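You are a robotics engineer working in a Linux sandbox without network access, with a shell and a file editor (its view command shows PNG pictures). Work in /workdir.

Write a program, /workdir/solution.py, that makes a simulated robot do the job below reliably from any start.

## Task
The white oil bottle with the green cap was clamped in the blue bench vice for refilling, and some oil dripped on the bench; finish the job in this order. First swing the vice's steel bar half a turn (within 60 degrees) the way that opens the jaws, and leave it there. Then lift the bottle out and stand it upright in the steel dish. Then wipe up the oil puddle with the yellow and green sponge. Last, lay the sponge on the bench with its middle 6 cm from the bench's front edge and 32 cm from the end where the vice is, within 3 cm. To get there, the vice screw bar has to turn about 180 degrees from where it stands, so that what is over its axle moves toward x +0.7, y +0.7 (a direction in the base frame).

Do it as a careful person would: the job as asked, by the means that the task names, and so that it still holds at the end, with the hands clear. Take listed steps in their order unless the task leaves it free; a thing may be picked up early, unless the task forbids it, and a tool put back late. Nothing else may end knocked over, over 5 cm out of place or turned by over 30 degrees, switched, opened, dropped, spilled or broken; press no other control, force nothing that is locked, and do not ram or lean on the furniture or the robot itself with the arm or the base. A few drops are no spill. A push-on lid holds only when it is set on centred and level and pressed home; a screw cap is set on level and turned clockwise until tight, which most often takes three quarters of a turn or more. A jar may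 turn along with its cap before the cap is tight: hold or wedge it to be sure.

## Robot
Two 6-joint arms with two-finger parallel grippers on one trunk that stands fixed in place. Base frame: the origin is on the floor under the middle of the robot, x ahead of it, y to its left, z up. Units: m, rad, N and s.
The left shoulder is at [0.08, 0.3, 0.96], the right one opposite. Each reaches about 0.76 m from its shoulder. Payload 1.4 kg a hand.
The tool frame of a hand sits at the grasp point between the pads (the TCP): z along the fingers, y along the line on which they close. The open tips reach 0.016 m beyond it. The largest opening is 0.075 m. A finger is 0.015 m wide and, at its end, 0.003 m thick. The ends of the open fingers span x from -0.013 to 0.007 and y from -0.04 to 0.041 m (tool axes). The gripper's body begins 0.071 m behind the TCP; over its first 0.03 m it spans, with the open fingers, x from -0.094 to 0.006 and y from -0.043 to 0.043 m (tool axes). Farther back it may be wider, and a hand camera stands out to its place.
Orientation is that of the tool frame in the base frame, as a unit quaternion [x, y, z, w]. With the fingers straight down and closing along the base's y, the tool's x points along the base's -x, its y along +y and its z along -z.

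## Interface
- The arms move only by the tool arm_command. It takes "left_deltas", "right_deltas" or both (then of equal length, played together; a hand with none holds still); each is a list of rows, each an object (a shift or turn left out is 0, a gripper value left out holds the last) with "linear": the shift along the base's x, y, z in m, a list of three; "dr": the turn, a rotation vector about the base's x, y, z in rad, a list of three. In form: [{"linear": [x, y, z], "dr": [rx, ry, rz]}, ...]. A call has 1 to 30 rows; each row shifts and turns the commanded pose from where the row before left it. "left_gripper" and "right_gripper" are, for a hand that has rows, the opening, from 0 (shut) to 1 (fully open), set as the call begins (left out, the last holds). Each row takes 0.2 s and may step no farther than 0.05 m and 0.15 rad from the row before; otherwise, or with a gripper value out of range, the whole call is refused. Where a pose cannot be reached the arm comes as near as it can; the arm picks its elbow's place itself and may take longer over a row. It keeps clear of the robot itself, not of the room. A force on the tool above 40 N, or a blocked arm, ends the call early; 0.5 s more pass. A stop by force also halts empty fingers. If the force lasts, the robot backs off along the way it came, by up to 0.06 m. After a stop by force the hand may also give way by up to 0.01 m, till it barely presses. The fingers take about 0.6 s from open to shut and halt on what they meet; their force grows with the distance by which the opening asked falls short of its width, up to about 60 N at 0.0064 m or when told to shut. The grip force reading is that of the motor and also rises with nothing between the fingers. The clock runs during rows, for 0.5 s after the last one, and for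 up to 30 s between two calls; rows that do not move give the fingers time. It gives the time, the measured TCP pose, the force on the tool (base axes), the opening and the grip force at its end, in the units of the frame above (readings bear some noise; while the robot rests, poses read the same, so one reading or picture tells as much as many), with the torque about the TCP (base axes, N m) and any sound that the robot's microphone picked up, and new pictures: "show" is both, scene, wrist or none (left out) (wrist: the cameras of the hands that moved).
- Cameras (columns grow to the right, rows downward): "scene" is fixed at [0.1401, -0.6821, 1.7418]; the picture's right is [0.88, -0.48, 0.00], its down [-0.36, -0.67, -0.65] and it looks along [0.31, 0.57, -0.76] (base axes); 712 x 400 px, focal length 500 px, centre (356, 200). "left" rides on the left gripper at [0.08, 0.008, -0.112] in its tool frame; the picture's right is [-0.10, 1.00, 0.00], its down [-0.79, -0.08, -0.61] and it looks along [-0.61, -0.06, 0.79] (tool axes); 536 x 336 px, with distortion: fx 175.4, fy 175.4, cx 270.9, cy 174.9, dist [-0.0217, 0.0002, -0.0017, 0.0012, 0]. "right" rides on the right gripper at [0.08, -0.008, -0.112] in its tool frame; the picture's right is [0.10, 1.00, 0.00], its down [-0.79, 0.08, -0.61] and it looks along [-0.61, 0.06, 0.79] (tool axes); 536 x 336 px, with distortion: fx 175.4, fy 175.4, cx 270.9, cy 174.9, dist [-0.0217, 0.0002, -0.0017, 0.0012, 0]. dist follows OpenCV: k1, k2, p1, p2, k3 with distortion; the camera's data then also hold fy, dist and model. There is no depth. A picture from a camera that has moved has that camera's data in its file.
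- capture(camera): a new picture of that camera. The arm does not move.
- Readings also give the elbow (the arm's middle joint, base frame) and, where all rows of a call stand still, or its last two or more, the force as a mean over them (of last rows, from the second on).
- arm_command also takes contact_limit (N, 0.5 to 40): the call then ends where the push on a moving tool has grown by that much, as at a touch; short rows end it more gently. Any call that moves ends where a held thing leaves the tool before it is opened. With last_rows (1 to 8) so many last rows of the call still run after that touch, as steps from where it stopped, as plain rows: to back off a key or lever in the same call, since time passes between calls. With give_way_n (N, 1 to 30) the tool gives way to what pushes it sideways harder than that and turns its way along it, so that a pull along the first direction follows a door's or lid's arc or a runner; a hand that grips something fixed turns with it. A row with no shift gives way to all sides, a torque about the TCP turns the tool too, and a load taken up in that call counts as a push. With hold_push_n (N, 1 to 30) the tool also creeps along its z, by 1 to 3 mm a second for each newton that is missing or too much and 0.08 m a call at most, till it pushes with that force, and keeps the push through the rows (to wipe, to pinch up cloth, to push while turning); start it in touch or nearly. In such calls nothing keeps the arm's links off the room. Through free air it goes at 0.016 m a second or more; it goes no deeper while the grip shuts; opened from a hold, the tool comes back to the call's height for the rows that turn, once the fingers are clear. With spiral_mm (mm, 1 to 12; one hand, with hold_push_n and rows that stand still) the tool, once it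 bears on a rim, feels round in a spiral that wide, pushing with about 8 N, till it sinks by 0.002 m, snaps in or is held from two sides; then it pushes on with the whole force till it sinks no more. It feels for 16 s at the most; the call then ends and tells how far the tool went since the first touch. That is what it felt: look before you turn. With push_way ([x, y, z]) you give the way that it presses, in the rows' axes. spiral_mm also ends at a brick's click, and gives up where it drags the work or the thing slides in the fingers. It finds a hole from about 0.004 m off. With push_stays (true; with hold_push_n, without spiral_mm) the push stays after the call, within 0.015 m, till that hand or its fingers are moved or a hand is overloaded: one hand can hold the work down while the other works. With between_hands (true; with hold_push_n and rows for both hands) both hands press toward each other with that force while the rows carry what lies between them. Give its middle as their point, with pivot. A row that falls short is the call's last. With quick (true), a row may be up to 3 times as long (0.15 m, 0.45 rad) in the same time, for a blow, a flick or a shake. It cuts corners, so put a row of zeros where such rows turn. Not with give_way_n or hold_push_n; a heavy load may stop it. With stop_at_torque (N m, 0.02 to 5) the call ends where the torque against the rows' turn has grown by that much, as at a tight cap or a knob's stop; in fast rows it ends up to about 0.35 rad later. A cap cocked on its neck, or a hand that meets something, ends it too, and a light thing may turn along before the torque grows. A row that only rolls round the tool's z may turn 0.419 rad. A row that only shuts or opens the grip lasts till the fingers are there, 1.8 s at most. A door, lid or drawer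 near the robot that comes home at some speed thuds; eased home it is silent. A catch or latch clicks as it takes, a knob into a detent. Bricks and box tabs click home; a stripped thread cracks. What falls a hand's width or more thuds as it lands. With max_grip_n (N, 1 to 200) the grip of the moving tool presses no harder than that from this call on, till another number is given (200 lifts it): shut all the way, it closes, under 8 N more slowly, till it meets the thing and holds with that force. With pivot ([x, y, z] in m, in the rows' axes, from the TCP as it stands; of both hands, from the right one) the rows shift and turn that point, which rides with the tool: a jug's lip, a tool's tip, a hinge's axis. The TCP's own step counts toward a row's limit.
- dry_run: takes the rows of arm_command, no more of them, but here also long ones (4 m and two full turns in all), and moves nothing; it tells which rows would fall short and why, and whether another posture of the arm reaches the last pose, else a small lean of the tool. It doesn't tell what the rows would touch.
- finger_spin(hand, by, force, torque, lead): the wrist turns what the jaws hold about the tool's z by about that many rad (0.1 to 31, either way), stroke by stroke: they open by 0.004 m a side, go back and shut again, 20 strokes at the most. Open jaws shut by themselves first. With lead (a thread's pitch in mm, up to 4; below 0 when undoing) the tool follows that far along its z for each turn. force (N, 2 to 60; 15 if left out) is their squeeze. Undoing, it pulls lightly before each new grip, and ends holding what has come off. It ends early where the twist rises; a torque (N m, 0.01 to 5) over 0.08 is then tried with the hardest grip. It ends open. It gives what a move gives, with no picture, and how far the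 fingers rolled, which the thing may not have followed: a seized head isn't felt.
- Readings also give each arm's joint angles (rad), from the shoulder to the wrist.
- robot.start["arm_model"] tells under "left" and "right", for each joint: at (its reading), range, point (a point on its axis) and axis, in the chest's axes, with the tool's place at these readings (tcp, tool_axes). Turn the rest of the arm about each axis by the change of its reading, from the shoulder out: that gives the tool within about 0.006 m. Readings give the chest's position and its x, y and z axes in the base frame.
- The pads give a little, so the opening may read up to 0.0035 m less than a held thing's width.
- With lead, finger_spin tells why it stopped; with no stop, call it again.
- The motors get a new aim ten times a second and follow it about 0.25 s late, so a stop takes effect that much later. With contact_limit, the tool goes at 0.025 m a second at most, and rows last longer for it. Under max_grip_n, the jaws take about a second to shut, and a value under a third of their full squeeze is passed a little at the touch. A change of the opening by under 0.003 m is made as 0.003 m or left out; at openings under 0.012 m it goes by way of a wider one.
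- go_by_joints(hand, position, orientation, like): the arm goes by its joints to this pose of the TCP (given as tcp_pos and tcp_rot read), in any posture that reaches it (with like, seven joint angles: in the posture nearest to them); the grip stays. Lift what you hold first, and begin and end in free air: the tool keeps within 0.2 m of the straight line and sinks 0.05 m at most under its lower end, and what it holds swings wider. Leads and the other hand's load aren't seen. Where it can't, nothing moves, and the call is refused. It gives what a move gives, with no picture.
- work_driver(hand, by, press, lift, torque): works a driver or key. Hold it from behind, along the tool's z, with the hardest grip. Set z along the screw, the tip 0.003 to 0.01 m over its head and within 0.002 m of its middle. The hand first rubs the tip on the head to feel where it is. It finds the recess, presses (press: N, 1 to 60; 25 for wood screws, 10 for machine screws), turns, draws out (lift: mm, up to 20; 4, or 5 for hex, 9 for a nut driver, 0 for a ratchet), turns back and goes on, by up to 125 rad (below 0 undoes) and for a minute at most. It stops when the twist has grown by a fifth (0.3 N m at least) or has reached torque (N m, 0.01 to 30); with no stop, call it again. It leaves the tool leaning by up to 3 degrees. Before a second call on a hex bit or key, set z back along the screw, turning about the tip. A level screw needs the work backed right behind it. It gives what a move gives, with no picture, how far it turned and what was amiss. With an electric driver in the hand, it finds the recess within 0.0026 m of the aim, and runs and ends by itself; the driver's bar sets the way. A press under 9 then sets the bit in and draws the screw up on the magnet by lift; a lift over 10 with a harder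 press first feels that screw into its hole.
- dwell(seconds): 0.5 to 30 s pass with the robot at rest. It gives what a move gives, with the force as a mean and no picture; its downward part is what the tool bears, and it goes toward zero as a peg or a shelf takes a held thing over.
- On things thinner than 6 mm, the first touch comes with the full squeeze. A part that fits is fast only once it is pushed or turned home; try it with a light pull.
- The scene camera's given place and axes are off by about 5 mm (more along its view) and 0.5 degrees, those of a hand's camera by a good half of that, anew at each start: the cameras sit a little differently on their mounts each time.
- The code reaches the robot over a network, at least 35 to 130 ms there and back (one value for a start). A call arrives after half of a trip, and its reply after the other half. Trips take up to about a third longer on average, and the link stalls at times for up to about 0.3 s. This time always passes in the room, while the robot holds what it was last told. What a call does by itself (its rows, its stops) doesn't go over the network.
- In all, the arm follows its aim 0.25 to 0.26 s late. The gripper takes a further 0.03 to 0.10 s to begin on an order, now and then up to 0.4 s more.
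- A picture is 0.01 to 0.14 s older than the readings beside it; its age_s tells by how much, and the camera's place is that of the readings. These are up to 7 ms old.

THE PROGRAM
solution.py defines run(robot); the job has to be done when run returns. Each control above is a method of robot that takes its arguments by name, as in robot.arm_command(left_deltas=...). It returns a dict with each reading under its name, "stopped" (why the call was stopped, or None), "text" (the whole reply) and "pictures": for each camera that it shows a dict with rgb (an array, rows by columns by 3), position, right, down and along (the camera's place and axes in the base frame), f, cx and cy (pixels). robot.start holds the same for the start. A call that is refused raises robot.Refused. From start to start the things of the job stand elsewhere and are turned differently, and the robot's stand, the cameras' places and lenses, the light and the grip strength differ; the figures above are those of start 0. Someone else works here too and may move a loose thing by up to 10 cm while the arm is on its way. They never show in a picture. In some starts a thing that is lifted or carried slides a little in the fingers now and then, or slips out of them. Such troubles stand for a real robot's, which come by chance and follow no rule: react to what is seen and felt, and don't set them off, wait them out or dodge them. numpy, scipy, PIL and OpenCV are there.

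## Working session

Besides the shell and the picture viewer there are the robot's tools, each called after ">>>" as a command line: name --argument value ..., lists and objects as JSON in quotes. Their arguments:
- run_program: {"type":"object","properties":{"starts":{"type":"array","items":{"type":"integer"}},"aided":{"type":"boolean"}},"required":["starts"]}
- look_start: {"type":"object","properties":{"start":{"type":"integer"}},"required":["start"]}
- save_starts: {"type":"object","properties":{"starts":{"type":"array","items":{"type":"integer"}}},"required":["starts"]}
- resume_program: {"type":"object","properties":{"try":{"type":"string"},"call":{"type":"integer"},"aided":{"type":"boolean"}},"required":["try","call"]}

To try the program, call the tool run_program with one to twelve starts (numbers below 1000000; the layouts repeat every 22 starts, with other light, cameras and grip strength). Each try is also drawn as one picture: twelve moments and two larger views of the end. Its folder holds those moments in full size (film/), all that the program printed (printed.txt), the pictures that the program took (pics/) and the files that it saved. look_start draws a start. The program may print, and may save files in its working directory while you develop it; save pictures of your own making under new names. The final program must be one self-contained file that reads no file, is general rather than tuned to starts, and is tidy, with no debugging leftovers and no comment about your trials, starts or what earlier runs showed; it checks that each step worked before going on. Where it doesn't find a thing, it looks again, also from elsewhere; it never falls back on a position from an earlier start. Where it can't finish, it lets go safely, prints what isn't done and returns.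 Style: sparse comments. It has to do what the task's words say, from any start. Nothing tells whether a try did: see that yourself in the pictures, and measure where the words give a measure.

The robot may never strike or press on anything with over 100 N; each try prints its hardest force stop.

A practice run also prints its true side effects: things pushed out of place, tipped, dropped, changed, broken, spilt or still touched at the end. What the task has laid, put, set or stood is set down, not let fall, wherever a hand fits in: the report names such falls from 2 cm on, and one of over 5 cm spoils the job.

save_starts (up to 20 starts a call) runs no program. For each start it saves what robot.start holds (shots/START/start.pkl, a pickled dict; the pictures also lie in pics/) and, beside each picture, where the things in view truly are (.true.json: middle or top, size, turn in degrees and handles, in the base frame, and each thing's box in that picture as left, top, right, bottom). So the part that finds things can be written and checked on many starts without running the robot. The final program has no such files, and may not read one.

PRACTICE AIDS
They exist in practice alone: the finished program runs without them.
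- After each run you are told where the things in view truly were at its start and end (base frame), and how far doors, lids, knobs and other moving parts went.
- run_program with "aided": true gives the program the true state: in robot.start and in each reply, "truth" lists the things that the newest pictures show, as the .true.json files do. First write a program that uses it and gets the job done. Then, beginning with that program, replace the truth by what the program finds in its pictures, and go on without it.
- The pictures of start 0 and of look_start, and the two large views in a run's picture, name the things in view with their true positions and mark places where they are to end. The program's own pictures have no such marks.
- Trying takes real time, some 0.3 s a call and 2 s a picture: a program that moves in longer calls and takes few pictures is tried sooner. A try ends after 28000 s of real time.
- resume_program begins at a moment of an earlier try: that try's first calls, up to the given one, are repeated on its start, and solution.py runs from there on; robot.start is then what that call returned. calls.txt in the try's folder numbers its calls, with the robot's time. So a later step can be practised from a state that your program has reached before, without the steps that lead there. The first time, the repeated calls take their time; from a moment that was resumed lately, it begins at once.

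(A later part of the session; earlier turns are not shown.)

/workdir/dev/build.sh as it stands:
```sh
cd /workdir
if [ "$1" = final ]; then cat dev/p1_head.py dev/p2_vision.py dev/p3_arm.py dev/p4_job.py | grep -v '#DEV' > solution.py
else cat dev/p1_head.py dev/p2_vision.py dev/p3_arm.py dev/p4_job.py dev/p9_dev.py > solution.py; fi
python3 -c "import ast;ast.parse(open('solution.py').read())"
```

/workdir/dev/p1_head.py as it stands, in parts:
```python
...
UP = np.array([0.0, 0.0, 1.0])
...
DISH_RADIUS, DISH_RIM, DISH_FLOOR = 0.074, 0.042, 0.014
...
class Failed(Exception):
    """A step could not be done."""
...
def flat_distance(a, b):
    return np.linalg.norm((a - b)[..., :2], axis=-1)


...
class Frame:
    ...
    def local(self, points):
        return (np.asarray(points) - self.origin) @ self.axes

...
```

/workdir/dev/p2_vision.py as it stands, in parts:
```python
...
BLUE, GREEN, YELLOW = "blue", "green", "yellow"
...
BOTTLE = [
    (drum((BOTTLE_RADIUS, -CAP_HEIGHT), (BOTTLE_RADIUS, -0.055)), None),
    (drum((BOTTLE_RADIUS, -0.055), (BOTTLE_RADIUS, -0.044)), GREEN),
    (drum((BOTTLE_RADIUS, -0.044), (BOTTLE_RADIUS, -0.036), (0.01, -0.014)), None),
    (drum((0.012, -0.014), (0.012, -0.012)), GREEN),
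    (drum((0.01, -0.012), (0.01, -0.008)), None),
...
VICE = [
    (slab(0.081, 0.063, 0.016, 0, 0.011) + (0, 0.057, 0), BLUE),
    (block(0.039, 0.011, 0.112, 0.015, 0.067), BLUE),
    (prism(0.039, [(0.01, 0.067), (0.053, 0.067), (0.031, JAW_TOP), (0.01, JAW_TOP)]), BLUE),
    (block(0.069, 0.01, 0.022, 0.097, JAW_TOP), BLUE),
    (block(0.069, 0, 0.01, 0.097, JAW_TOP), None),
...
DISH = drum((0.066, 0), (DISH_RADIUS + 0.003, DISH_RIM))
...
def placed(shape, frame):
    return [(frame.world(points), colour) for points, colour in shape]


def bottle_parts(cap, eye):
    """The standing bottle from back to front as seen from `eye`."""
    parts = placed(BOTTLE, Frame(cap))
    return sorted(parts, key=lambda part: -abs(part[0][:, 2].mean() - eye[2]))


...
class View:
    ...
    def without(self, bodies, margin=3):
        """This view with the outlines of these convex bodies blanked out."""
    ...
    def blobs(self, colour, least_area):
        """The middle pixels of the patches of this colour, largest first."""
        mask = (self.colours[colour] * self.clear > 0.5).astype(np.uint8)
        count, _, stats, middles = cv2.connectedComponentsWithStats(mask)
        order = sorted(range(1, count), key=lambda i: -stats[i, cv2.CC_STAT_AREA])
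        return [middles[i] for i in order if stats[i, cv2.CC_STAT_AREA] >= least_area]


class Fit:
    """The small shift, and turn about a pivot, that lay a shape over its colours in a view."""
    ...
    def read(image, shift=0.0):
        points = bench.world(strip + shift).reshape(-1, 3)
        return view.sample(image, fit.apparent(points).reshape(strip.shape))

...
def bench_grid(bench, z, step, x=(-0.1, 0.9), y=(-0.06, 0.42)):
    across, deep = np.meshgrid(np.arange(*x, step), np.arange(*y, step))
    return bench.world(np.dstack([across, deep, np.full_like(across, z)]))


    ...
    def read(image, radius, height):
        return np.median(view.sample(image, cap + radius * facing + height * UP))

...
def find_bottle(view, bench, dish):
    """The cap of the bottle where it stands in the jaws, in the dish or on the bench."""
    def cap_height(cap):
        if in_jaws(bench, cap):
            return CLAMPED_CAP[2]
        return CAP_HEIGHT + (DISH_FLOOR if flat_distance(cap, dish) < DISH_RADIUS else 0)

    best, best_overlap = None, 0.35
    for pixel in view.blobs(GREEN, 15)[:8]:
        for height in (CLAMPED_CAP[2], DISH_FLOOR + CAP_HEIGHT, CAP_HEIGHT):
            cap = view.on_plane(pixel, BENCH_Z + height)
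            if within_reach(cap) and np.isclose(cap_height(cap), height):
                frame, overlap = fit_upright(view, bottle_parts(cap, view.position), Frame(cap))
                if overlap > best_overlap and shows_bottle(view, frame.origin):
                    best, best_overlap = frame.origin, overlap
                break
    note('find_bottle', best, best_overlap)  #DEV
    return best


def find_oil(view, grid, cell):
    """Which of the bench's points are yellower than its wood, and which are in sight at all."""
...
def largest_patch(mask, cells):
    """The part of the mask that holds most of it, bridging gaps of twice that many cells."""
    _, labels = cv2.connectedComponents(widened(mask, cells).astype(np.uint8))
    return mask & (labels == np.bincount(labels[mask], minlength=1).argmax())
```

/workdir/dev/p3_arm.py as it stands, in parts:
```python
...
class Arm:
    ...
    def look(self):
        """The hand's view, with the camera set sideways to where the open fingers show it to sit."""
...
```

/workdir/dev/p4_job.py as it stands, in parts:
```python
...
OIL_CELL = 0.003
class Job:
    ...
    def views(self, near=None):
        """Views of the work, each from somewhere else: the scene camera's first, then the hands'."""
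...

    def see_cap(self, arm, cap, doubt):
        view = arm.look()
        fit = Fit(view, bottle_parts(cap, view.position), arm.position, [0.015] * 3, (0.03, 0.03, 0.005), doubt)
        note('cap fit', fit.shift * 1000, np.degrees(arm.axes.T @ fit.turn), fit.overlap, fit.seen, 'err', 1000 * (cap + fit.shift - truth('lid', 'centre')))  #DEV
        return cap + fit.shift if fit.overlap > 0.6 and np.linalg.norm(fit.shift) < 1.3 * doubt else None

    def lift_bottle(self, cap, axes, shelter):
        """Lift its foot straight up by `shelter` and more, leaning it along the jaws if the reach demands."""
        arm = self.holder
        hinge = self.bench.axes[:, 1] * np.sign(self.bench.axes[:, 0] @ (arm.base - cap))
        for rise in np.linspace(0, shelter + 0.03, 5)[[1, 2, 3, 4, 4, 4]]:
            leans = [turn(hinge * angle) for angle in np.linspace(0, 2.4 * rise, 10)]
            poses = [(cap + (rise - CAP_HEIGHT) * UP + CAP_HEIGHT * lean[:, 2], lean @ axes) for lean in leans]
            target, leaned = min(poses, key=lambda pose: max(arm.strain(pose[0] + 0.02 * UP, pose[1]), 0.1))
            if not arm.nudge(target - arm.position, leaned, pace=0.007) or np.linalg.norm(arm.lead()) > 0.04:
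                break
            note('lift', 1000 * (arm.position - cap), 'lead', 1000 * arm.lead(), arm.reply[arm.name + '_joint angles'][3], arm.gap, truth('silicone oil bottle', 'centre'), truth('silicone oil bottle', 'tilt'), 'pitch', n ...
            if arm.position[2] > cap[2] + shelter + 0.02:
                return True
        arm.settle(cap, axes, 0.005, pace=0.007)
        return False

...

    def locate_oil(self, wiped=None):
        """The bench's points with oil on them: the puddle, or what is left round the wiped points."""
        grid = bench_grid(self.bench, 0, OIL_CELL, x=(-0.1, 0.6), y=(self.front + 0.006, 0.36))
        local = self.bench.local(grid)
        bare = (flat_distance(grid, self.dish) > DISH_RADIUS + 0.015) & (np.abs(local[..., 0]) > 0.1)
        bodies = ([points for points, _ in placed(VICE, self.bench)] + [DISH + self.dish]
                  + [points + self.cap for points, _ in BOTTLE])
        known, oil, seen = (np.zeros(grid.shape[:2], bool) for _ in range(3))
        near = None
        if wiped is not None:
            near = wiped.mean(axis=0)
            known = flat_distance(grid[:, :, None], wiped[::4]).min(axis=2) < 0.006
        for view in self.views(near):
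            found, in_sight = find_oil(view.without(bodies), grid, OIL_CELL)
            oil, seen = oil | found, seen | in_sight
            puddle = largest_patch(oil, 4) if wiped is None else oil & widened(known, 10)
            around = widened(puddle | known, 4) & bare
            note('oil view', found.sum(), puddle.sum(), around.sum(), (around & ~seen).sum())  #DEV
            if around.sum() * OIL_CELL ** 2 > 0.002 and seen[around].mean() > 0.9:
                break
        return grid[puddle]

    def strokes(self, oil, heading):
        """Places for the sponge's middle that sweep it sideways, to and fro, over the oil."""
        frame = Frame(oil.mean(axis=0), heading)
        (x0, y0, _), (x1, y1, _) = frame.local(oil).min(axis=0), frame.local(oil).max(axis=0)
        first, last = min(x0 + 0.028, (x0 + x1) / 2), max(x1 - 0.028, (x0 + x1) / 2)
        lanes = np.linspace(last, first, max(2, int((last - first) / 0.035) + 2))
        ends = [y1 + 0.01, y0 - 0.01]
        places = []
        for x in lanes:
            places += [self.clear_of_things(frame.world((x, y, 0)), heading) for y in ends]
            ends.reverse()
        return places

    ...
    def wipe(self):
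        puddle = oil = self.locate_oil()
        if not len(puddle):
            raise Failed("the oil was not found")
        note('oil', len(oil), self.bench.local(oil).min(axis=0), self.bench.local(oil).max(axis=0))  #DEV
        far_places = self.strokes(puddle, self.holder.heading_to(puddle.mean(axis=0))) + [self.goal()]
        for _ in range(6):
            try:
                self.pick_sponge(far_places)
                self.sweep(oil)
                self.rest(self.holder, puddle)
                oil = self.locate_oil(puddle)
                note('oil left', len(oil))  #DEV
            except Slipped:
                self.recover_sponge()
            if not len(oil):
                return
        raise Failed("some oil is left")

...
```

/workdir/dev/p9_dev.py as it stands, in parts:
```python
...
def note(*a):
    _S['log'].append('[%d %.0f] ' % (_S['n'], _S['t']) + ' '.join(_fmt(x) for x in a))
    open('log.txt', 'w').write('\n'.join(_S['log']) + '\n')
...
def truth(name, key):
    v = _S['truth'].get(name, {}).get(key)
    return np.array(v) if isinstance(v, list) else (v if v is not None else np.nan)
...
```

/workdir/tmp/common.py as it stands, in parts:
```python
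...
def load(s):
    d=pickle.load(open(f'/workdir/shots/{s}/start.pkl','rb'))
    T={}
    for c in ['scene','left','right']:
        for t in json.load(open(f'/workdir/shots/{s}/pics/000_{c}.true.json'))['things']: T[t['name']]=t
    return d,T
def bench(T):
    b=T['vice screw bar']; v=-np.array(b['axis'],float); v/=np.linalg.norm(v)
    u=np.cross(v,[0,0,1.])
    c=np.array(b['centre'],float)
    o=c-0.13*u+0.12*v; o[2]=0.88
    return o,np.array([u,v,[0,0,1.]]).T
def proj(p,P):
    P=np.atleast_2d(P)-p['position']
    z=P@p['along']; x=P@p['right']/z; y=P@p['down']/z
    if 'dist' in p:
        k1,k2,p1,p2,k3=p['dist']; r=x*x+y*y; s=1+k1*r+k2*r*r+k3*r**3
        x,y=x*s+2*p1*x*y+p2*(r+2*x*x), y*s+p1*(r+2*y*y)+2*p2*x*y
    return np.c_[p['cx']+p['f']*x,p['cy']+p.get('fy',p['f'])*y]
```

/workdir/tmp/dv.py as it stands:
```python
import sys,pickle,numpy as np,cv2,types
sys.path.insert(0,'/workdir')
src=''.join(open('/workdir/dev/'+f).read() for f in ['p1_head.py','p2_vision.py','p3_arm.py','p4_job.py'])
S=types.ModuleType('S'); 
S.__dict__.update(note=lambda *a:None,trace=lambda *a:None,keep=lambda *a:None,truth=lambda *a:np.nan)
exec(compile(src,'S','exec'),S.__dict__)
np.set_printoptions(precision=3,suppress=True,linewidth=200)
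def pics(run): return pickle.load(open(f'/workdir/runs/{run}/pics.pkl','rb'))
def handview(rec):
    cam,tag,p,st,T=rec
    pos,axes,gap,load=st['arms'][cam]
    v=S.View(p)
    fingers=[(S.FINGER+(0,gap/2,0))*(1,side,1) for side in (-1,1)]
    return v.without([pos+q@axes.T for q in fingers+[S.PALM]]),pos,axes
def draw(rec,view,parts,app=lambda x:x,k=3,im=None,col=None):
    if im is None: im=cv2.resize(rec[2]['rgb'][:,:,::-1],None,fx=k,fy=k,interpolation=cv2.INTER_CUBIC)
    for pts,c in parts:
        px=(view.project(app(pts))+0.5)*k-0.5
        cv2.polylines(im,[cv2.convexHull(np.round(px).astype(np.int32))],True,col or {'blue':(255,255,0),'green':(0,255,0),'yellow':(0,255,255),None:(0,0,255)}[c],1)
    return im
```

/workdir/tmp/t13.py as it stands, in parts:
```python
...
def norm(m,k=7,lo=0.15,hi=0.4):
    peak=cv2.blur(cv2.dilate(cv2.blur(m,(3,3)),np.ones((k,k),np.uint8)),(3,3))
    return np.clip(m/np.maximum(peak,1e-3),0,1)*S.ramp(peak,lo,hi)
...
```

View /workdir/tmp/v.png

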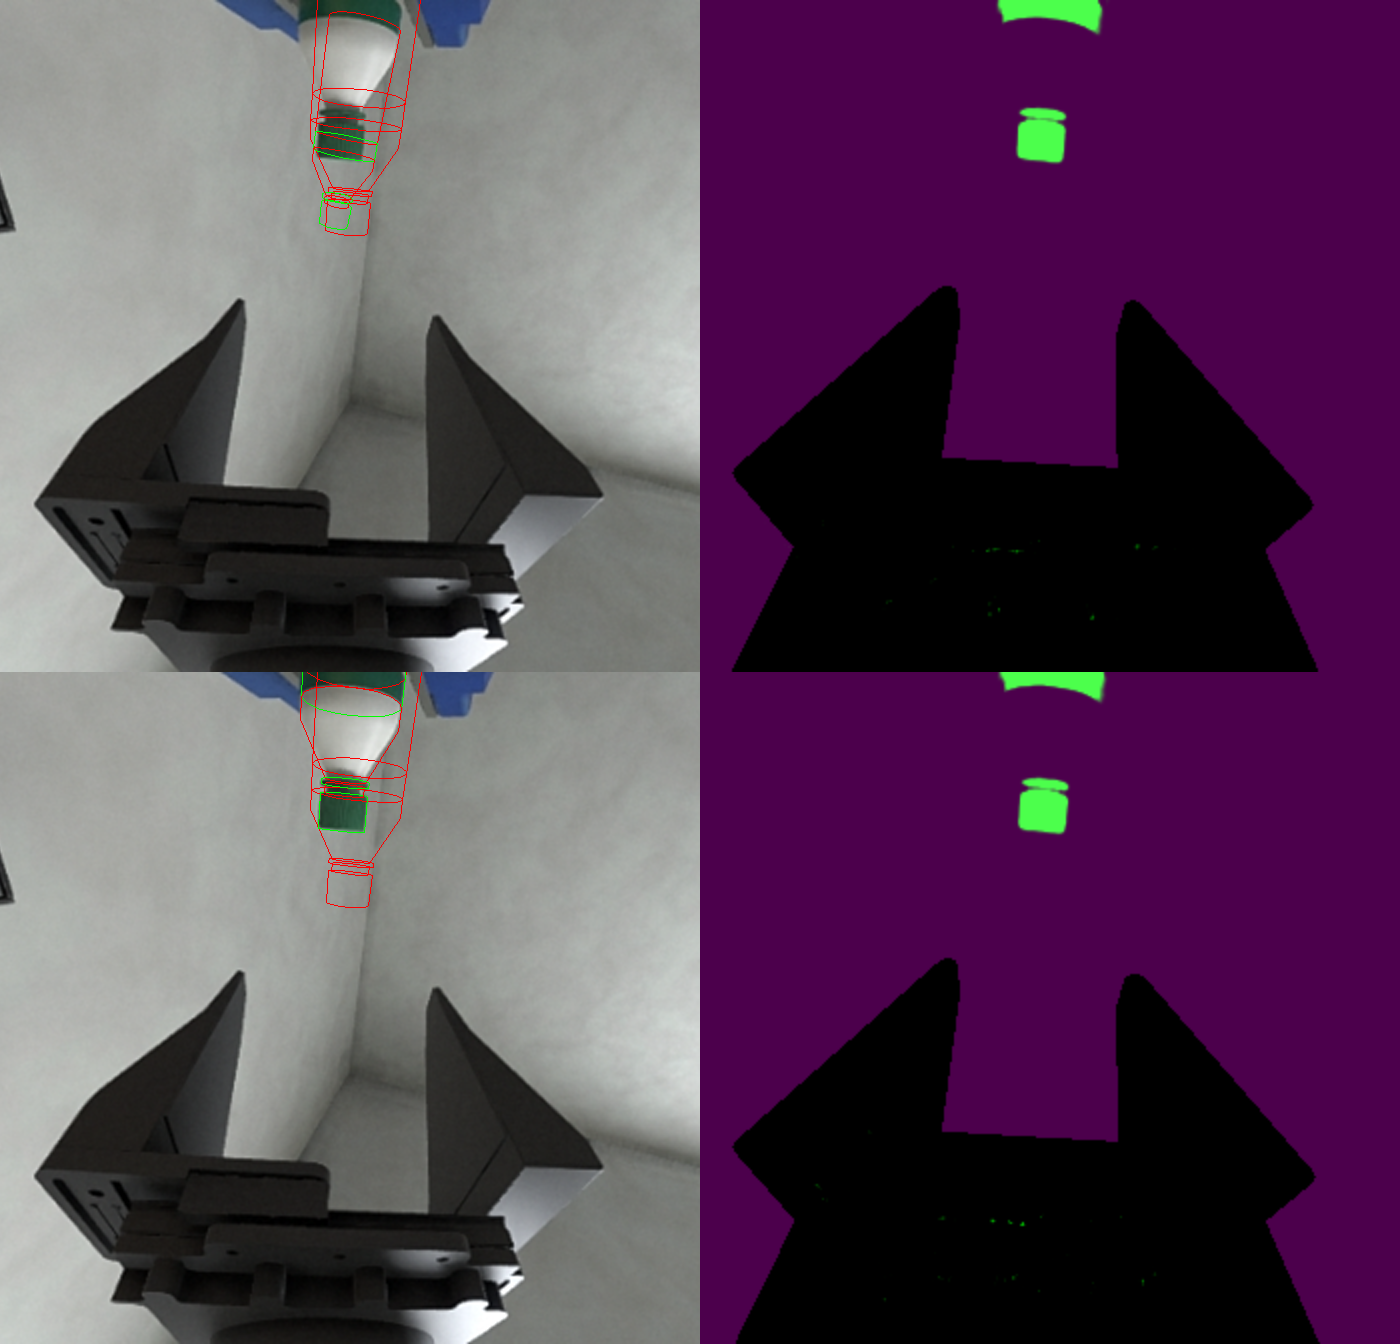

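```bash
cd /workdir && python3 - <<'E'
s=open('dev/p4_job.py').read()
old=s[s.index('    def see_cap('):s.index('    def lift_bottle(')]
new='''    def see_cap(self, arm, cap, doubt):
        """Where the hand's camera shows the cap, which should be within `doubt` of there."""
        view, best, best_overlap = arm.look(), None, 0.6
        for guess in cap + np.outer((0, -0.6 * doubt, 0.6 * doubt), UP):
            parts = bottle_parts(guess, view.position)
            fit = Fit(view, parts, arm.position, [0.015] * 3, (0.03, 0.03, 0.005), 0.7 * doubt)
            if fit.overlap > best_overlap and np.linalg.norm(guess + fit.shift - cap) < 1.4 * doubt:
                best, best_overlap = guess + fit.shift, fit.overlap + 0.03
                note('cap fit', 1000 * (best - cap), np.degrees(arm.axes.T @ fit.turn), fit.overlap, fit.seen, 'err', 1000 * (best - truth('lid', 'centre')))  #DEV
        return best

'''
s=s.replace(old,new)
open('dev/p4_job.py','w').write(s)
s=open('dev/p2_vision.py').read()
s=s.replace("best, best_overlap = None, 0.35\n    for pixel in view.blobs(GREEN, 15)","best, best_overlap = None, 0.45\n    for pixel in view.blobs(GREEN, 15)")
open('dev/p2_vision.py','w').write(s)
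E
for d in runs/01[3-7]*; do echo -n "$(basename $d) "; grep -E '\] oil ' $d/log.txt | cut -d' ' -f3- | tr '\n' '|' | sed 's/  */ /g' | cut -c1-200; echo; done | grep oil
```

```text
013_start11 oil view 520 520 962 0|oil 520 [0.137 0.033 0. ] [0.227 0.108 0. ]|oil view 0 0 1077 2|oil left 0|
013_start15 oil view 530 530 980 0|oil 530 [0.137 0.027 0. ] [0.23 0.105 0. ]|oil view 0 0 1118 0|oil left 0|
013_start20 oil view 530 530 979 13|oil 530 [0.137 0.027 0. ] [0.23 0.105 0. ]|oil view 0 0 1108 16|oil left 0|
013_start21 oil view 505 505 949 68|oil 505 [0.143 0.03 0. ] [0.236 0.105 0. ]|oil view 0 0 1049 88|oil left 0|
014_start49 oil view 380 380 738 58|oil 380 [0.167 0.027 0. ] [0.227 0.105 0. ]|oil view 0 0 812 70|oil left 0|
014_start50 oil view 522 522 965 95|oil 522 [0.137 0.032 0. ] [0.23 0.107 0. ]|oil view 0 0 1080 133|oil view 0 0 1080 1|oil left 0|
014_start51 oil view 515 515 962 0|oil 515 [0.137 0.032 0. ] [0.23 0.107 0. ]|oil view 0 0 1067 0|oil left 0|
014_start54 oil view 380 380 746 48|oil 380 [0.161 0.029 0. ] [0.227 0.104 0. ]|oil view 0 0 846 59|oil left 0|
015_start48 oil view 504 504 942 43|oil 504 [0.14 0.028 0. ] [0.227 0.109 0. ]|oil view 0 0 1049 53|oil left 0|
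015_start53 oil view 439 439 834 124|oil view 442 553 983 0|oil 553 [0.14 0.031 0. ] [0.236 0.106 0. ]|oil view 0 0 1088 231|oil view 0 0 1088 0|oil left 0|
015_start56 oil view 410 410 780 55|oil 410 [0.164 0.026 0. ] [0.23 0.104 0. ]|oil view 0 0 867 63|oil left 0|
016_start52 oil view 518 518 958 0|oil 518 [0.14 0.032 0. ] [0.23 0.107 0. ]|oil view 0 0 1085 0|oil left 0|
016_start57 oil view 523 523 963 0|oil 523 [0.137 0.028 0. ] [0.233 0.103 0. ]|oil view 0 0 1056 0|oil left 0|
016_start58 oil view 296 296 719 222|oil view 484 503 961 0|oil 503 [0.137 0.025 0. ] [0.233 0.103 0. ]|oil view 0 0 1106 524|oil view 0 0 1106 16|oil left 0|
016_start60 oil view 464 464 894 80|oil 464 [0.137 0.029 0. ] [0.227 0.101 0. ]|oil view 0 0 1001 98|oil left 0|
016_start61 oil view 530 530 983 36|oil 530 [0.137 0.028 0. ] [0.23 0.106 0. ]|oil view 0 0 1134 61|oil left 0|
016_start62 oil view 529 529 978 0|oil 529 [0.14 0.028 0. ] [0.23 0.106 0. ]|oil view 0 0 1109 0|oil left 0|
016_start63 oil view 506 506 952 61|oil 506 [0.137 0.029 0. ] [0.23 0.104 0. ]|oil view 0 0 1065 84|oil left 0|
016_start68 oil view 343 343 718 0|oil 343 [0.134 0.05 0. ] [0.224 0.107 0. ]|oil view 0 0 831 0|oil left 0|
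017_start3 oil view 438 438 863 0|oil 438 [0.137 0.033 0. ] [0.23 0.108 0. ]|oil view 0 0 1000 0|oil left 0|
```

```bash
cd /workdir && python3 - <<'E'
import pickle,glob,cv2,numpy as np,sys
sys.path.insert(0,'tmp'); from common import proj
ims=[]
for d in ['014_start49','015_start56','016_start68']:
    P=pickle.load(open('runs/'+d+'/pics.pkl','rb'))
    sc=[p for p in P if p[0]=='scene']
    for r in (sc[0],sc[-1]):
        o=sc[-1][3]['job']['bench']; c,s=np.cos(o[1]),np.sin(o[1])
        u=proj(r[2],o[0]+np.array([0.18*c-0.07*s,0.18*s+0.07*c,0]))[0].astype(int)
        im=cv2.copyMakeBorder(r[2]['rgb'][:,:,::-1],150,150,150,150,cv2.BORDER_CONSTANT)[u[1]+105:u[1]+195,u[0]+90:u[0]+210]
        im=cv2.resize(im,None,fx=4,fy=4,interpolation=cv2.INTER_CUBIC); cv2.putText(im,d,(5,25),0,0.7,(0,255,255),2); ims.append(im)
cv2.imwrite('tmp/v.png',np.hstack([np.vstack(ims[i:i+2]) for i in range(0,len(ims),2)]))
E
```

```text
(no output)
```

View /workdir/tmp/v.png

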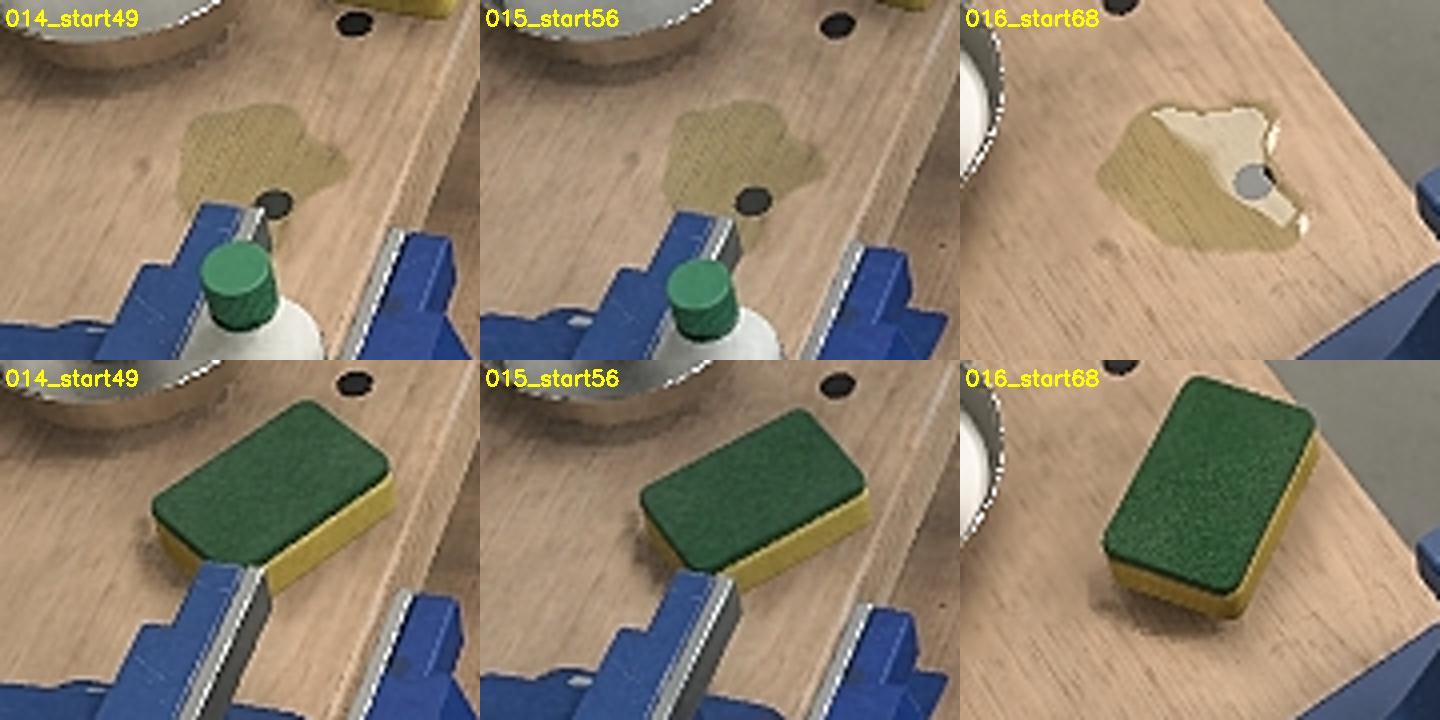

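View /workdir/runs/015_start56/film.png

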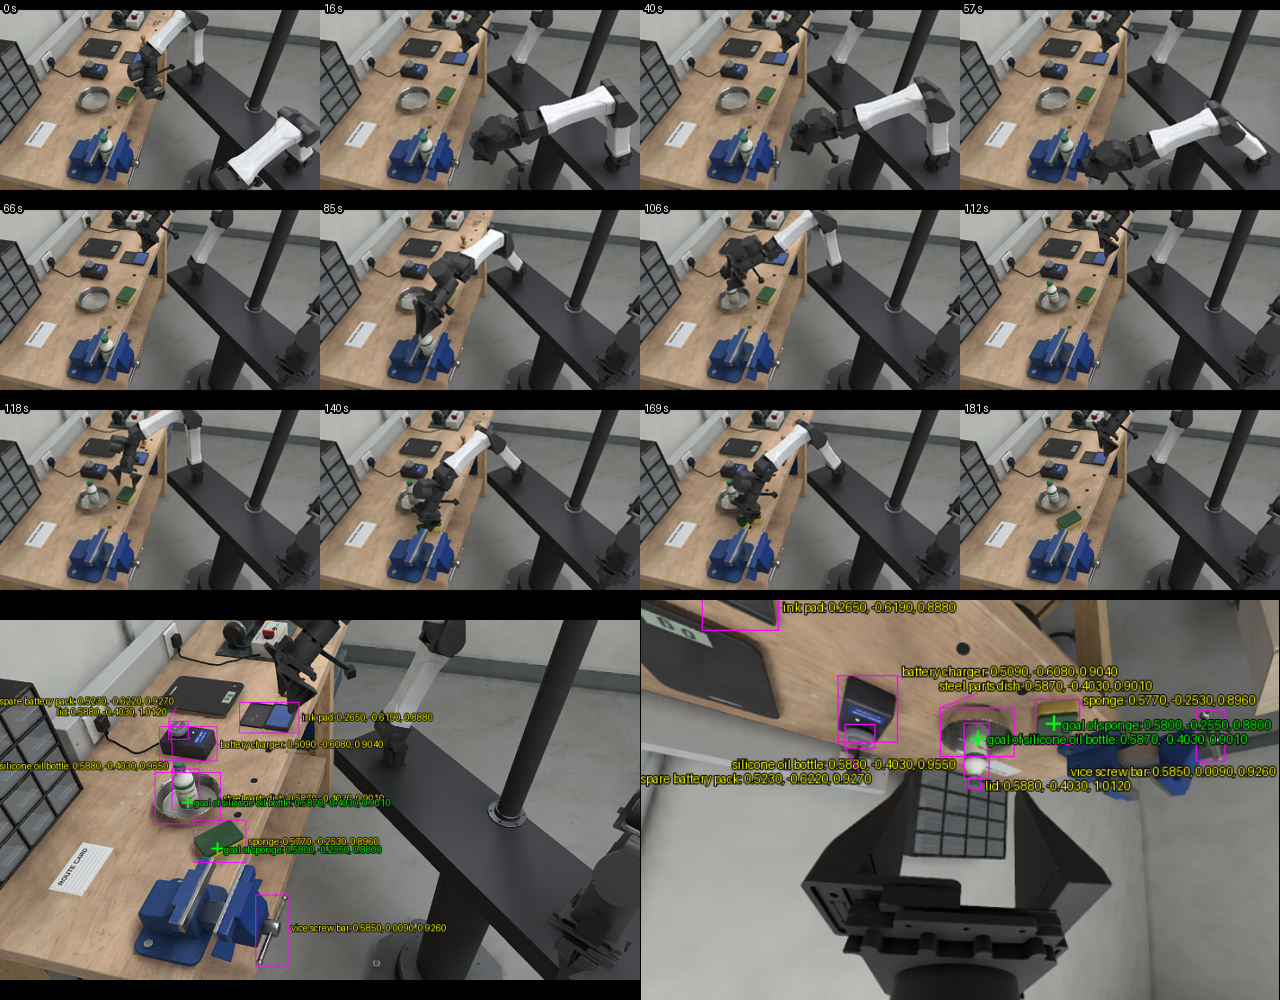

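```bash
cd /workdir && python3 - <<'E'
s=open('dev/p4_job.py').read()
old=s[s.index('    def locate_oil('):s.index('    def strokes(')]
new='''    def locate_oil(self, known=None):
        """The bench's points with oil on them: the puddle, or what lies round the known points.

        Glare can hide oil, so the second kind of search looks from two places at least."""
        grid = bench_grid(self.bench, 0, OIL_CELL, x=(-0.1, 0.6), y=(self.front + 0.006, 0.36))
        bare = ((flat_distance(grid, self.dish) > DISH_RADIUS + 0.015)
                & (np.abs(self.bench.local(grid)[..., 0]) > 0.1))
        bodies = ([points for points, _ in placed(VICE, self.bench)] + [DISH + self.dish]
                  + [points + self.cap for points, _ in BOTTLE])
        oil, seen, eyes = False, False, set()
        if known is not None:
            distance = flat_distance(grid[:, :, None], known[::4]).min(axis=2)
        for view in self.views(None if known is None else known.mean(axis=0)):
            found, in_sight = find_oil(view.without(bodies), grid, OIL_CELL)
            oil, seen = oil | found, seen | in_sight
            eyes.add(tuple(view.position))
            note('oil view', found.sum(), known is not None and (found & (distance < 0.04)).sum(), known is not None and seen[(distance < 0.018) & bare].mean())  #DEV
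            if known is None and largest_patch(oil, 4).sum() * OIL_CELL ** 2 > 0.001:
                break
            if known is not None and len(eyes) > 1 and seen[(distance < 0.018) & bare].mean() > 0.95:
                break
        return grid[largest_patch(oil, 4) if known is None else oil & (distance < 0.04)]

'''
s=s.replace(old,new)
s=s.replace('''        puddle = oil = self.locate_oil()
        if not len(puddle):
            raise Failed("the oil was not found")
''','''        puddle = self.locate_oil()
        if not len(puddle):
            raise Failed("the oil was not found")
        puddle = oil = np.vstack([puddle, self.locate_oil(puddle)])
''')
open('dev/p4_job.py','w').write(s)
E
sh dev/build.sh; grep -n "widened" dev/*.py
```

```text
dev/p2_vision.py:455:def widened(mask, cells):
dev/p2_vision.py:462:    _, labels = cv2.connectedComponents(widened(mask, cells).astype(np.uint8))
```

>>> run_program --starts '[49,68,4,63,64,65]' --aided true

```text
start 49: the program ran to its end; ended at 198 s after 134 calls; force stops 0; side effects: none; picture: runs/018_start49/film.png
truly, at the start (base frame, m): vice screw bar middle [0.587, 0.078, 0.926], turned to 2880.0 degrees (shut 0.0, open 200.0); silicone oil bottle middle [0.658, 0.014, 1.004], turned -135.0 degrees; steel parts dish middle [0.587, -0.332, 0.901], turned -135.0 degrees; sponge middle [0.453, -0.279, 0.896]; side bench top top [0.366, -0.748, 0.88], turned -135.0 degrees; ink pad middle [0.265, -0.548, 0.888], turned -135.0 degrees; battery charger middle [0.509, -0.537, 0.904], turned -135.0 degrees; spare battery pack middle [0.523, -0.552, 0.927], turned -135.0 degrees; left side bench drawer middle [0.623, -0.379, 0.741], slid to 0.0 (shut 0.0, open 0.385);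 vice jaw middle [0.64, 0.025, 0.95], slid to 0.048 (shut 0.0, open 0.08); lid middle [0.658, 0.014, 1.061], turned -135.0 degrees; parts scale middle [0.389, -0.742, 0.889], turned -135.0 degrees
truly, at the end (base frame, m): vice screw bar middle [0.585, 0.08, 0.926], turned to 3050.0 degrees (shut 0.0, open 200.0); silicone oil bottle middle [0.592, -0.335, 0.955], turned -167.0 degrees; steel parts dish middle [0.587, -0.332, 0.901], turned -135.0 degrees; sponge middle [0.573, -0.185, 0.896]; side bench top top [0.366, -0.748, 0.88], turned -135.0 degrees; ink pad middle [0.265, -0.548, 0.888], turned -135.0 degrees; lid middle [0.592, -0.335, 1.012], turned -167.0 degrees; spare battery pack middle [0.523, -0.552, 0.927], turned -135.0 degrees; battery charger middle [0.509, -0.537, 0.904], turned -135.0 degrees; rubber stamp middle [0.156, -0.636, 0.919], turned -135.0 degrees; parts scale middle [0.389, -0.742, 0.889], turned -135.0 degrees
truly, parts that move: vice screw bar turns from 0 (shut) to 200 (open) degrees: 2880 at the start, 2880 to 3050 on the way, 3050 at the end; left side bench drawer slides from 0 (shut) to 385 (open) mm: 0 at the start, 0 to 0 on the way, 0 at the end; vice jaw slides from 0 (shut) to 80 (open) mm: 48 at the start, 48 to 50.8 on the way, 50.8 at the end; second right small parts cabinet drawer slides from 0 (shut) to 125 (open) mm: 0 at the start, 0 to 0 on the way, 0 at the end; top right small parts cabinet drawer slides from 0 (shut) to 125 (open) mm: 0 at the start, 0 to 0 on the way, 0 at the end; third right small parts cabinet drawer slides from 0 (shut) to 125 (open) mm: 0 at the start, 0 to 0 on the way, 0 at the end; second third small parts cabinet drawer slides from 0 (shut) to 125 (open) mm: 0 at the start,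 0 to 0 on the way, 0 at the end; bottom right small parts cabinet drawer slides from 0 (shut) to 125 (open) mm: 0 at the start, 0 to 0 on the way, 0 at the end

start 68: the program ran to its end; ended at 203 s after 141 calls; force stops 0; side effects: none; picture: runs/018_start68/film.png
truly, at the start (base frame, m): vice screw bar middle [0.36, 0.17, 0.926], turned to 2880.0 degrees (shut 0.0, open 200.0); silicone oil bottle middle [0.455, 0.175, 1.004], turned -90.0 degrees; steel parts dish middle [0.67, -0.122, 0.901], turned -177.0 degrees; sponge middle [0.546, -0.263, 0.896]; side bench top top [0.788, -0.57, 0.88], turned -90.0 degrees; vice jaw middle [0.435, 0.17, 0.95], slid to 0.048 (shut 0.0, open 0.08); lid middle [0.455, 0.175, 1.061], turned -90.0 degrees; ink pad middle [0.575, -0.5, 0.888], turned -90.0 degrees; battery charger middle [0.74, -0.32, 0.904], turned -90.0 degrees; spare battery pack middle [0.76, -0.32, 0.927], turned -90.0 degrees; rubber stamp middle [0.56, -0.64, 0.919], turned -90.0 degrees; left side bench drawer middle [0.708, -0.127, 0.741], slid to 0.0 (shut 0.0, open 0.385); parts scale tare button middle [0.714, -0.605, 0.899], slid to -0.0 (shut 0.0, open 0.002)
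truly, at the end (base frame, m): vice screw bar middle [0.357, 0.17, 0.926], turned to 3057.3 degrees (shut 0.0, open 200.0); silicone oil bottle middle [0.663, -0.105, 0.955], turned -143.0 degrees; steel parts dish middle [0.67, -0.122, 0.901], turned -177.0 degrees; sponge middle [0.54, -0.022, 0.896]; side bench top top [0.788, -0.57, 0.88], turned -90.0 degrees; vice jaw middle [0.432, 0.17, 0.95], slid to 0.051 (shut 0.0, open 0.08); ink pad middle [0.575, -0.5, 0.888], turned -90.0 degrees; rubber stamp middle [0.56, -0.64, 0.919], turned -90.0 degrees; lid middle [0.663, -0.105, 1.012], turned -143.0 degrees
truly, parts that move: vice screw bar turns from 0 (shut) to 200 (open) degrees: 2880 at the start, 2880 to 3057.3 on the way, 3057.3 at the end; vice jaw slides from 0 (shut) to 80 (open) mm: 48 at the start, 48 to 51 on the way, 51 at the end; left side bench drawer slides from 0 (shut) to 385 (open) mm: 0 at the start, 0 to 0 on the way, 0 at the end; parts scale tare button slides from 0 (shut) to 2 (open) mm: -0 at the start, -0 to -0 on the way, -0 at the end; top right small parts cabinet drawer slides from 0 (shut) to 125 (open) mm: 0 at the start, 0 to 0 on the way, 0 at the end; top third small parts cabinet drawer slides from 0 (shut) to 125 (open) mm: 0 at the start, 0 to 0 on the way, 0 at the end; third right small parts cabinet drawer slides from 0 (shut) to 125 (open) mm: 0 at the start, 0 to 0 on the way, 0 at the end; top second small parts cabinet drawer slides from 0 (shut) to 125 (open) mm: 0 at the start, 0 to 0 on the way, 0 at the end

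start 4: the program ran to its end; ended at 208 s after 128 calls; force stops 0; side effects: none; picture: runs/018_start4/film.png
truly, at the start (base frame, m): vice screw bar middle [0.622, 0.043, 0.926], turned to 2880.0 degrees (shut 0.0, open 200.0); silicone oil bottle middle [0.693, -0.021, 1.004], turned -135.0 degrees; steel parts dish middle [0.622, -0.368, 0.901], turned -135.0 degrees; sponge middle [0.452, -0.39, 0.896]; side bench top top [0.402, -0.783, 0.88], turned -135.0 degrees; ink pad middle [0.3, -0.583, 0.888], turned -135.0 degrees; battery charger middle [0.544, -0.573, 0.904], turned -135.0 degrees; spare battery pack middle [0.559, -0.587, 0.927], turned -135.0 degrees; rubber stamp middle [0.191, -0.672, 0.919], turned -135.0 degrees; left side bench drawer middle [0.658, -0.414, 0.741], slid to 0.0 (shut 0.0, open 0.385); vice jaw middle [0.675, -0.01, 0.95], slid to 0.048 (shut 0.0, open 0.08)
truly, at the end (base frame, m): vice screw bar middle [0.62, 0.044, 0.926], turned to 3044.8 degrees (shut 0.0, open 200.0); silicone oil bottle middle [0.629, -0.373, 0.955], turned -167.0 degrees; steel parts dish middle [0.622, -0.368, 0.901], turned -135.0 degrees; sponge middle [0.613, -0.215, 0.896]; side bench top top [0.402, -0.783, 0.88], turned -135.0 degrees; ink pad middle [0.3, -0.583, 0.888], turned -135.0 degrees; lid middle [0.629, -0.373, 1.012], turned -167.0 degrees; battery charger middle [0.544, -0.573, 0.904], turned -135.0 degrees; spare battery pack middle [0.559, -0.587, 0.927], turned -135.0 degrees; rubber stamp middle [0.191, -0.672, 0.919], turned -135.0 degrees; parts scale tare button middle [0.325, -0.756, 0.899], slid to -0.0 (shut 0.0, open 0.002)
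truly, parts that move: vice screw bar turns from 0 (shut) to 200 (open) degrees: 2880 at the start, 2880 to 3044.8 on the way, 3044.8 at the end; left side bench drawer slides from 0 (shut) to 385 (open) mm: 0 at the start, 0 to 0 on the way, 0 at the end; vice jaw slides from 0 (shut) to 80 (open) mm: 48 at the start, 48 to 50.7 on the way, 50.7 at the end; parts scale tare button slides from 0 (shut) to 2 (open) mm: -0 at the start, -0 to -0 on the way, -0 at the end; second right small parts cabinet drawer slides from 0 (shut) to 125 (open) mm: 0 at the start, 0 to 0 on the way, 0 at the end; top right small parts cabinet drawer slides from 0 (shut) to 125 (open) mm: 0 at the start, 0 to 0 on the way, 0 at the end; third right small parts cabinet drawer slides from 0 (shut) to 125 (open) mm: 0 at the start, 0 to 0 on the way, 0 at the end; bottom right small parts cabinet drawer slides from 0 (shut) to 125 (open) mm: 0 at the start, 0 to 0 on the way, 0 at the end

start 63: the program ran to its end; ended at 185 s after 130 calls; force stops 0; side effects: none; picture: runs/018_start63/film.png
truly, at the start (base frame, m): vice screw bar middle [0.31, 0.52, 0.926], turned to 2880.0 degrees (shut 0.0, open 200.0); silicone oil bottle middle [0.405, 0.525, 1.004], turned -90.0 degrees; steel parts dish middle [0.608, 0.223, 0.901], turned 83.0 degrees; sponge middle [0.462, 0.2, 0.896]; rubber stamp middle [0.51, -0.29, 0.919], turned -90.0 degrees; ink pad middle [0.525, -0.15, 0.888], turned -90.0 degrees; vice jaw middle [0.385, 0.52, 0.95], slid to 0.048 (shut 0.0, open 0.08); lid middle [0.405, 0.525, 1.061], turned -90.0 degrees; motor test switch middle [0.63, -0.5, 0.951], turned to 0.0 degrees (shut 0.0, open 60.0); right side bench drawer middle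 [0.658, -0.422, 0.741], slid to 0.0 (shut 0.0, open 0.385); parts scale middle [0.75, -0.2, 0.889], turned -90.0 degrees; motor test stand cord middle [0.789, -0.414, 0.889]; battery charger middle [0.69, 0.03, 0.904], turned -90.0 degrees
truly, at the end (base frame, m): vice screw bar middle [0.307, 0.52, 0.926], turned to 3048.7 degrees (shut 0.0, open 200.0); silicone oil bottle middle [0.61, 0.229, 0.955], turned -112.0 degrees; steel parts dish middle [0.608, 0.223, 0.901], turned 83.0 degrees; sponge middle [0.491, 0.321, 0.896]; side bench top top [0.738, -0.22, 0.88], turned -90.0 degrees; vice jaw middle [0.382, 0.52, 0.95], slid to 0.0508 (shut 0.0, open 0.08); rubber stamp middle [0.51, -0.29, 0.919], turned -90.0 degrees; lid middle [0.61, 0.229, 1.012], turned -112.0 degrees; ink pad middle [0.525, -0.15, 0.888], turned -90.0 degrees; motor test switch middle [0.63, -0.5, 0.951], turned to 0.0 degrees (shut 0.0, open 60.0); parts scale tare button middle [0.664, -0.255, 0.899], slid to -0.0 (shut 0.0, open 0.002)
truly, parts that move: vice screw bar turns from 0 (shut) to 200 (open) degrees: 2880 at the start, 2880 to 3048.7 on the way, 3048.7 at the end; vice jaw slides from 0 (shut) to 80 (open) mm: 48 at the start, 48 to 50.8 on the way, 50.8 at the end; motor test switch turns from 0 (shut) to 60 (open) degrees: 0 at the start, 0 to 0 on the way, 0 at the end; right side bench drawer slides from 0 (shut) to 385 (open) mm: 0 at the start, 0 to 0 on the way, 0 at the end; left side bench drawer slides from 0 (shut) to 385 (open) mm: 0 at the start, 0 to 0 on the way, 0 at the end; second right small parts cabinet drawer slides from 0 (shut) to 125 (open) mm: 0 at the start, 0 to 0 on the way, 0 at the end; top right small parts cabinet drawer slides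 from 0 (shut) to 125 (open) mm: 0 at the start, 0 to 0 on the way, 0 at the end; third right small parts cabinet drawer slides from 0 (shut) to 125 (open) mm: 0 at the start, 0 to 0 on the way, 0 at the end

start 64: the program ran to its end; ended at 199 s after 130 calls; force stops 0; side effects: none; picture: runs/018_start64/film.png
truly, at the start (base frame, m): vice screw bar middle [0.622, 0.043, 0.926], turned to 2880.0 degrees (shut 0.0, open 200.0); silicone oil bottle middle [0.693, -0.021, 1.004], turned -135.0 degrees; steel parts dish middle [0.622, -0.368, 0.901], turned -135.0 degrees; sponge middle [0.426, -0.39, 0.896]; ink pad middle [0.3, -0.583, 0.888], turned -135.0 degrees; battery charger middle [0.544, -0.573, 0.904], turned -135.0 degrees; spare battery pack middle [0.559, -0.587, 0.927], turned -135.0 degrees; left side bench drawer middle [0.658, -0.414, 0.741], slid to 0.0 (shut 0.0, open 0.385); vice jaw middle [0.675, -0.01, 0.95], slid to 0.048 (shut 0.0, open 0.08)
truly, at the end (base frame, m): vice screw bar middle [0.62, 0.044, 0.926], turned to 3040.7 degrees (shut 0.0, open 200.0); silicone oil bottle middle [0.622, -0.358, 0.955], turned -164.0 degrees; steel parts dish middle [0.622, -0.368, 0.901], turned -134.0 degrees; sponge middle [0.61, -0.231, 0.896]; lid middle [0.622, -0.358, 1.012], turned -164.0 degrees; ink pad middle [0.3, -0.583, 0.888], turned -135.0 degrees; battery charger middle [0.544, -0.573, 0.904], turned -135.0 degrees; spare battery pack middle [0.559, -0.587, 0.927], turned -135.0 degrees; vice jaw middle [0.673, -0.008, 0.95], slid to 0.0507 (shut 0.0, open 0.08)
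truly, parts that move: vice screw bar turns from 0 (shut) to 200 (open) degrees: 2880 at the start, 2880 to 3040.7 on the way, 3040.7 at the end; left side bench drawer slides from 0 (shut) to 385 (open) mm: 0 at the start, 0 to 0 on the way, 0 at the end; vice jaw slides from 0 (shut) to 80 (open) mm: 48 at the start, 48 to 50.7 on the way, 50.7 at the end; second right small parts cabinet drawer slides from 0 (shut) to 125 (open) mm: 0 at the start, 0 to 0 on the way, 0 at the end; top right small parts cabinet drawer slides from 0 (shut) to 125 (open) mm: 0 at the start, 0 to 0 on the way, 0 at the end; third right small parts cabinet drawer slides from 0 (shut) to 125 (open) mm: 0 at the start, 0 to 0 on the way, 0 at the end; second third small parts cabinet drawer slides from 0 (shut) to 125 (open) mm: 0 at the start, 0 to 0 on the way, 0 at the end; top third small parts cabinet drawer slides from 0 (shut) to 125 (open) mm: 0 at the start, 0 to 0 on the way, 0 at the end

start 65: the program ran to its end; ended at 259 s after 146 calls; force stops 0; side effects: none; picture: runs/018_start65/film.png
truly, at the start (base frame, m): vice screw bar middle [0.622, 0.113, 0.926], turned to 2880.0 degrees (shut 0.0, open 200.0); silicone oil bottle middle [0.693, 0.049, 1.004], turned -135.0 degrees; steel parts dish middle [0.635, -0.298, 0.901], turned 141.0 degrees; sponge middle [0.472, -0.351, 0.896]; ink pad middle [0.3, -0.512, 0.888], turned -135.0 degrees; battery charger middle [0.544, -0.502, 0.904], turned -135.0 degrees; spare battery pack middle [0.559, -0.516, 0.927], turned -135.0 degrees; vice jaw middle [0.675, 0.06, 0.95], slid to 0.048 (shut 0.0, open 0.08); left side bench drawer middle [0.658, -0.343, 0.741], slid to 0.0 (shut 0.0,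 open 0.385); parts scale middle [0.424, -0.707, 0.889], turned -135.0 degrees; lid middle [0.693, 0.049, 1.061], turned -135.0 degrees
truly, at the end (base frame, m): vice screw bar middle [0.62, 0.115, 0.926], turned to 3050.6 degrees (shut 0.0, open 200.0); silicone oil bottle middle [0.638, -0.298, 0.955], turned -179.0 degrees; steel parts dish middle [0.635, -0.298, 0.901], turned 141.0 degrees; sponge middle [0.614, -0.149, 0.896]; side bench top top [0.402, -0.713, 0.88], turned -135.0 degrees; rubber stamp middle [0.191, -0.601, 0.919], turned -135.0 degrees; ink pad middle [0.3, -0.512, 0.888], turned -135.0 degrees; motor test switch middle [0.127, -0.834, 0.951], turned to 0.0 degrees (shut 0.0, open 60.0); parts scale tare button middle [0.325, -0.685, 0.899], slid to -0.0 (shut 0.0, open 0.002); parts scale middle [0.424, -0.707, 0.889], turned -135.0 degrees; right side bench drawer middle [0.202, -0.8, 0.741], slid to 0.0 (shut 0.0, open 0.385); motor test stand cord middle [0.3, -0.886, 0.889]
truly, parts that move: vice screw bar turns from 0 (shut) to 200 (open) degrees: 2880 at the start, 2880 to 3050.6 on the way, 3050.6 at the end; vice jaw slides from 0 (shut) to 80 (open) mm: 48 at the start, 48 to 50.8 on the way, 50.8 at the end; left side bench drawer slides from 0 (shut) to 385 (open) mm: 0 at the start, 0 to 0 on the way, 0 at the end; right side bench drawer slides from 0 (shut) to 385 (open) mm: 0 at the start, 0 to 0 on the way, 0 at the end; motor test switch turns from 0 (shut) to 60 (open) degrees: 0 at the start, 0 to 0 on the way, 0 at the end; second right small parts cabinet drawer slides from 0 (shut) to 125 (open) mm: 0 at the start, 0 to 0 on the way, 0 at the end; top right small parts cabinet drawer slides from 0 (shut) to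 125 (open) mm: 0 at the start, 0 to 0 on the way, 0 at the end; third right small parts cabinet drawer slides from 0 (shut) to 125 (open) mm: 0 at the start, 0 to 0 on the way, 0 at the end
```

```bash
cd /workdir && for d in runs/018*; do echo "== $(basename $d) "; grep -E '\] oil |SLIP|STOP|route .* clear (-|0\.00)' $d/log.txt | tr '\n' '|' | sed 's/  */ /g' | cut -c1-700; echo; done; cat > tmp/oilpics.py <<'E'
import sys,glob,os
from dv import *
from t16 import job_view
ims=[]
for d in sorted(glob.glob('/workdir/runs/'+sys.argv[1]+'*')):
    P=pics(os.path.basename(d))
    H=[p for p in P if p[0]!='scene' and p[1].startswith('views')]
    row=[]
    for rec in (H[0],H[-1]):
        im=rec[2]['rgb'][::-1,::-1,::-1].copy(); cv2.putText(im,os.path.basename(d)+' '+rec[0]+' '+rec[1],(5,20),0,0.6,(0,255,255),2); row.append(im[:,70:466])
    ims.append(np.hstack(row))
if len(ims)%2: ims.append(ims[0]*0)
cv2.imwrite('v.png',np.vstack([np.hstack(ims[i:i+2]) for i in range(0,len(ims),2)]))
E
cd tmp && python3 oilpics.py 018
```

```text
== 018_start4 
[78 119] oil view 470 False False|[79 119] oil view 469 469 1.000|[82 126] oil view 479 479 1.000|[82 126] oil 1050 [0.134 0.022 0. ] [0.227 0.106 0. ]|[112 175] oil view 0 0 1.000|[115 186] oil view 0 0 1.000|[115 186] oil left 0|

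== 018_start49 
[77 112] oil view 380 False False|[78 112] oil view 384 384 0.918|[81 119] oil view 496 496 1.000|[81 119] oil 965 [0.143 0.018 0. ] [0.236 0.105 0. ]|[119 169] oil view 0 0 0.827|[122 179] oil view 0 0 1.000|[122 179] oil left 0|

== 018_start63 
[75 106] oil view 498 False False|[76 106] oil view 499 499 0.926|[79 113] oil view 488 488 1.000|[79 113] oil 1071 [0.137 0.023 0. ] [0.23 0.104 0. ]|[102 137] route left 16 clear 0.003|[113 158] route left 11 clear 0.001|[115 162] oil view 0 0 0.929|[118 168] oil view 0 0 0.951|[118 168] oil left 0|

== 018_start64 
[76 112] oil view 530 False False|[77 112] oil view 521 521 0.943|[80 118] oil view 462 462 1.000|[80 118] oil 1097 [0.137 0.027 0. ] [0.23 0.111 0. ]|[112 168] oil view 0 0 0.931|[114 170] oil view 0 0 0.931|[117 178] oil view 0 0 1.000|[117 178] oil left 0|

== 018_start65 
[78 125] oil view 521 False False|[79 125] oil view 519 519 0.983|[82 137] oil view 450 450 1.000|[82 137] oil 1055 [0.14 0.029 0. ] [0.233 0.107 0. ]|[118 194] oil view 0 0 0.982|[120 200] oil view 0 0 0.982|[125 222] oil view 0 0 1.000|[125 222] oil left 0|

== 018_start68 
[2 4] route left 15 clear -0.003|[75 108] oil view 348 False False|[76 108] oil view 345 345 1.000|[78 111] oil view 343 343 1.000|[81 119] oil view 443 432 1.000|[81 119] oil 992 [0.134 0.025 0. ] [0.239 0.106 0. ]|[120 174] oil view 0 0 1.000|[126 180] oil view 0 0 1.000|[126 180] oil left 0|
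```

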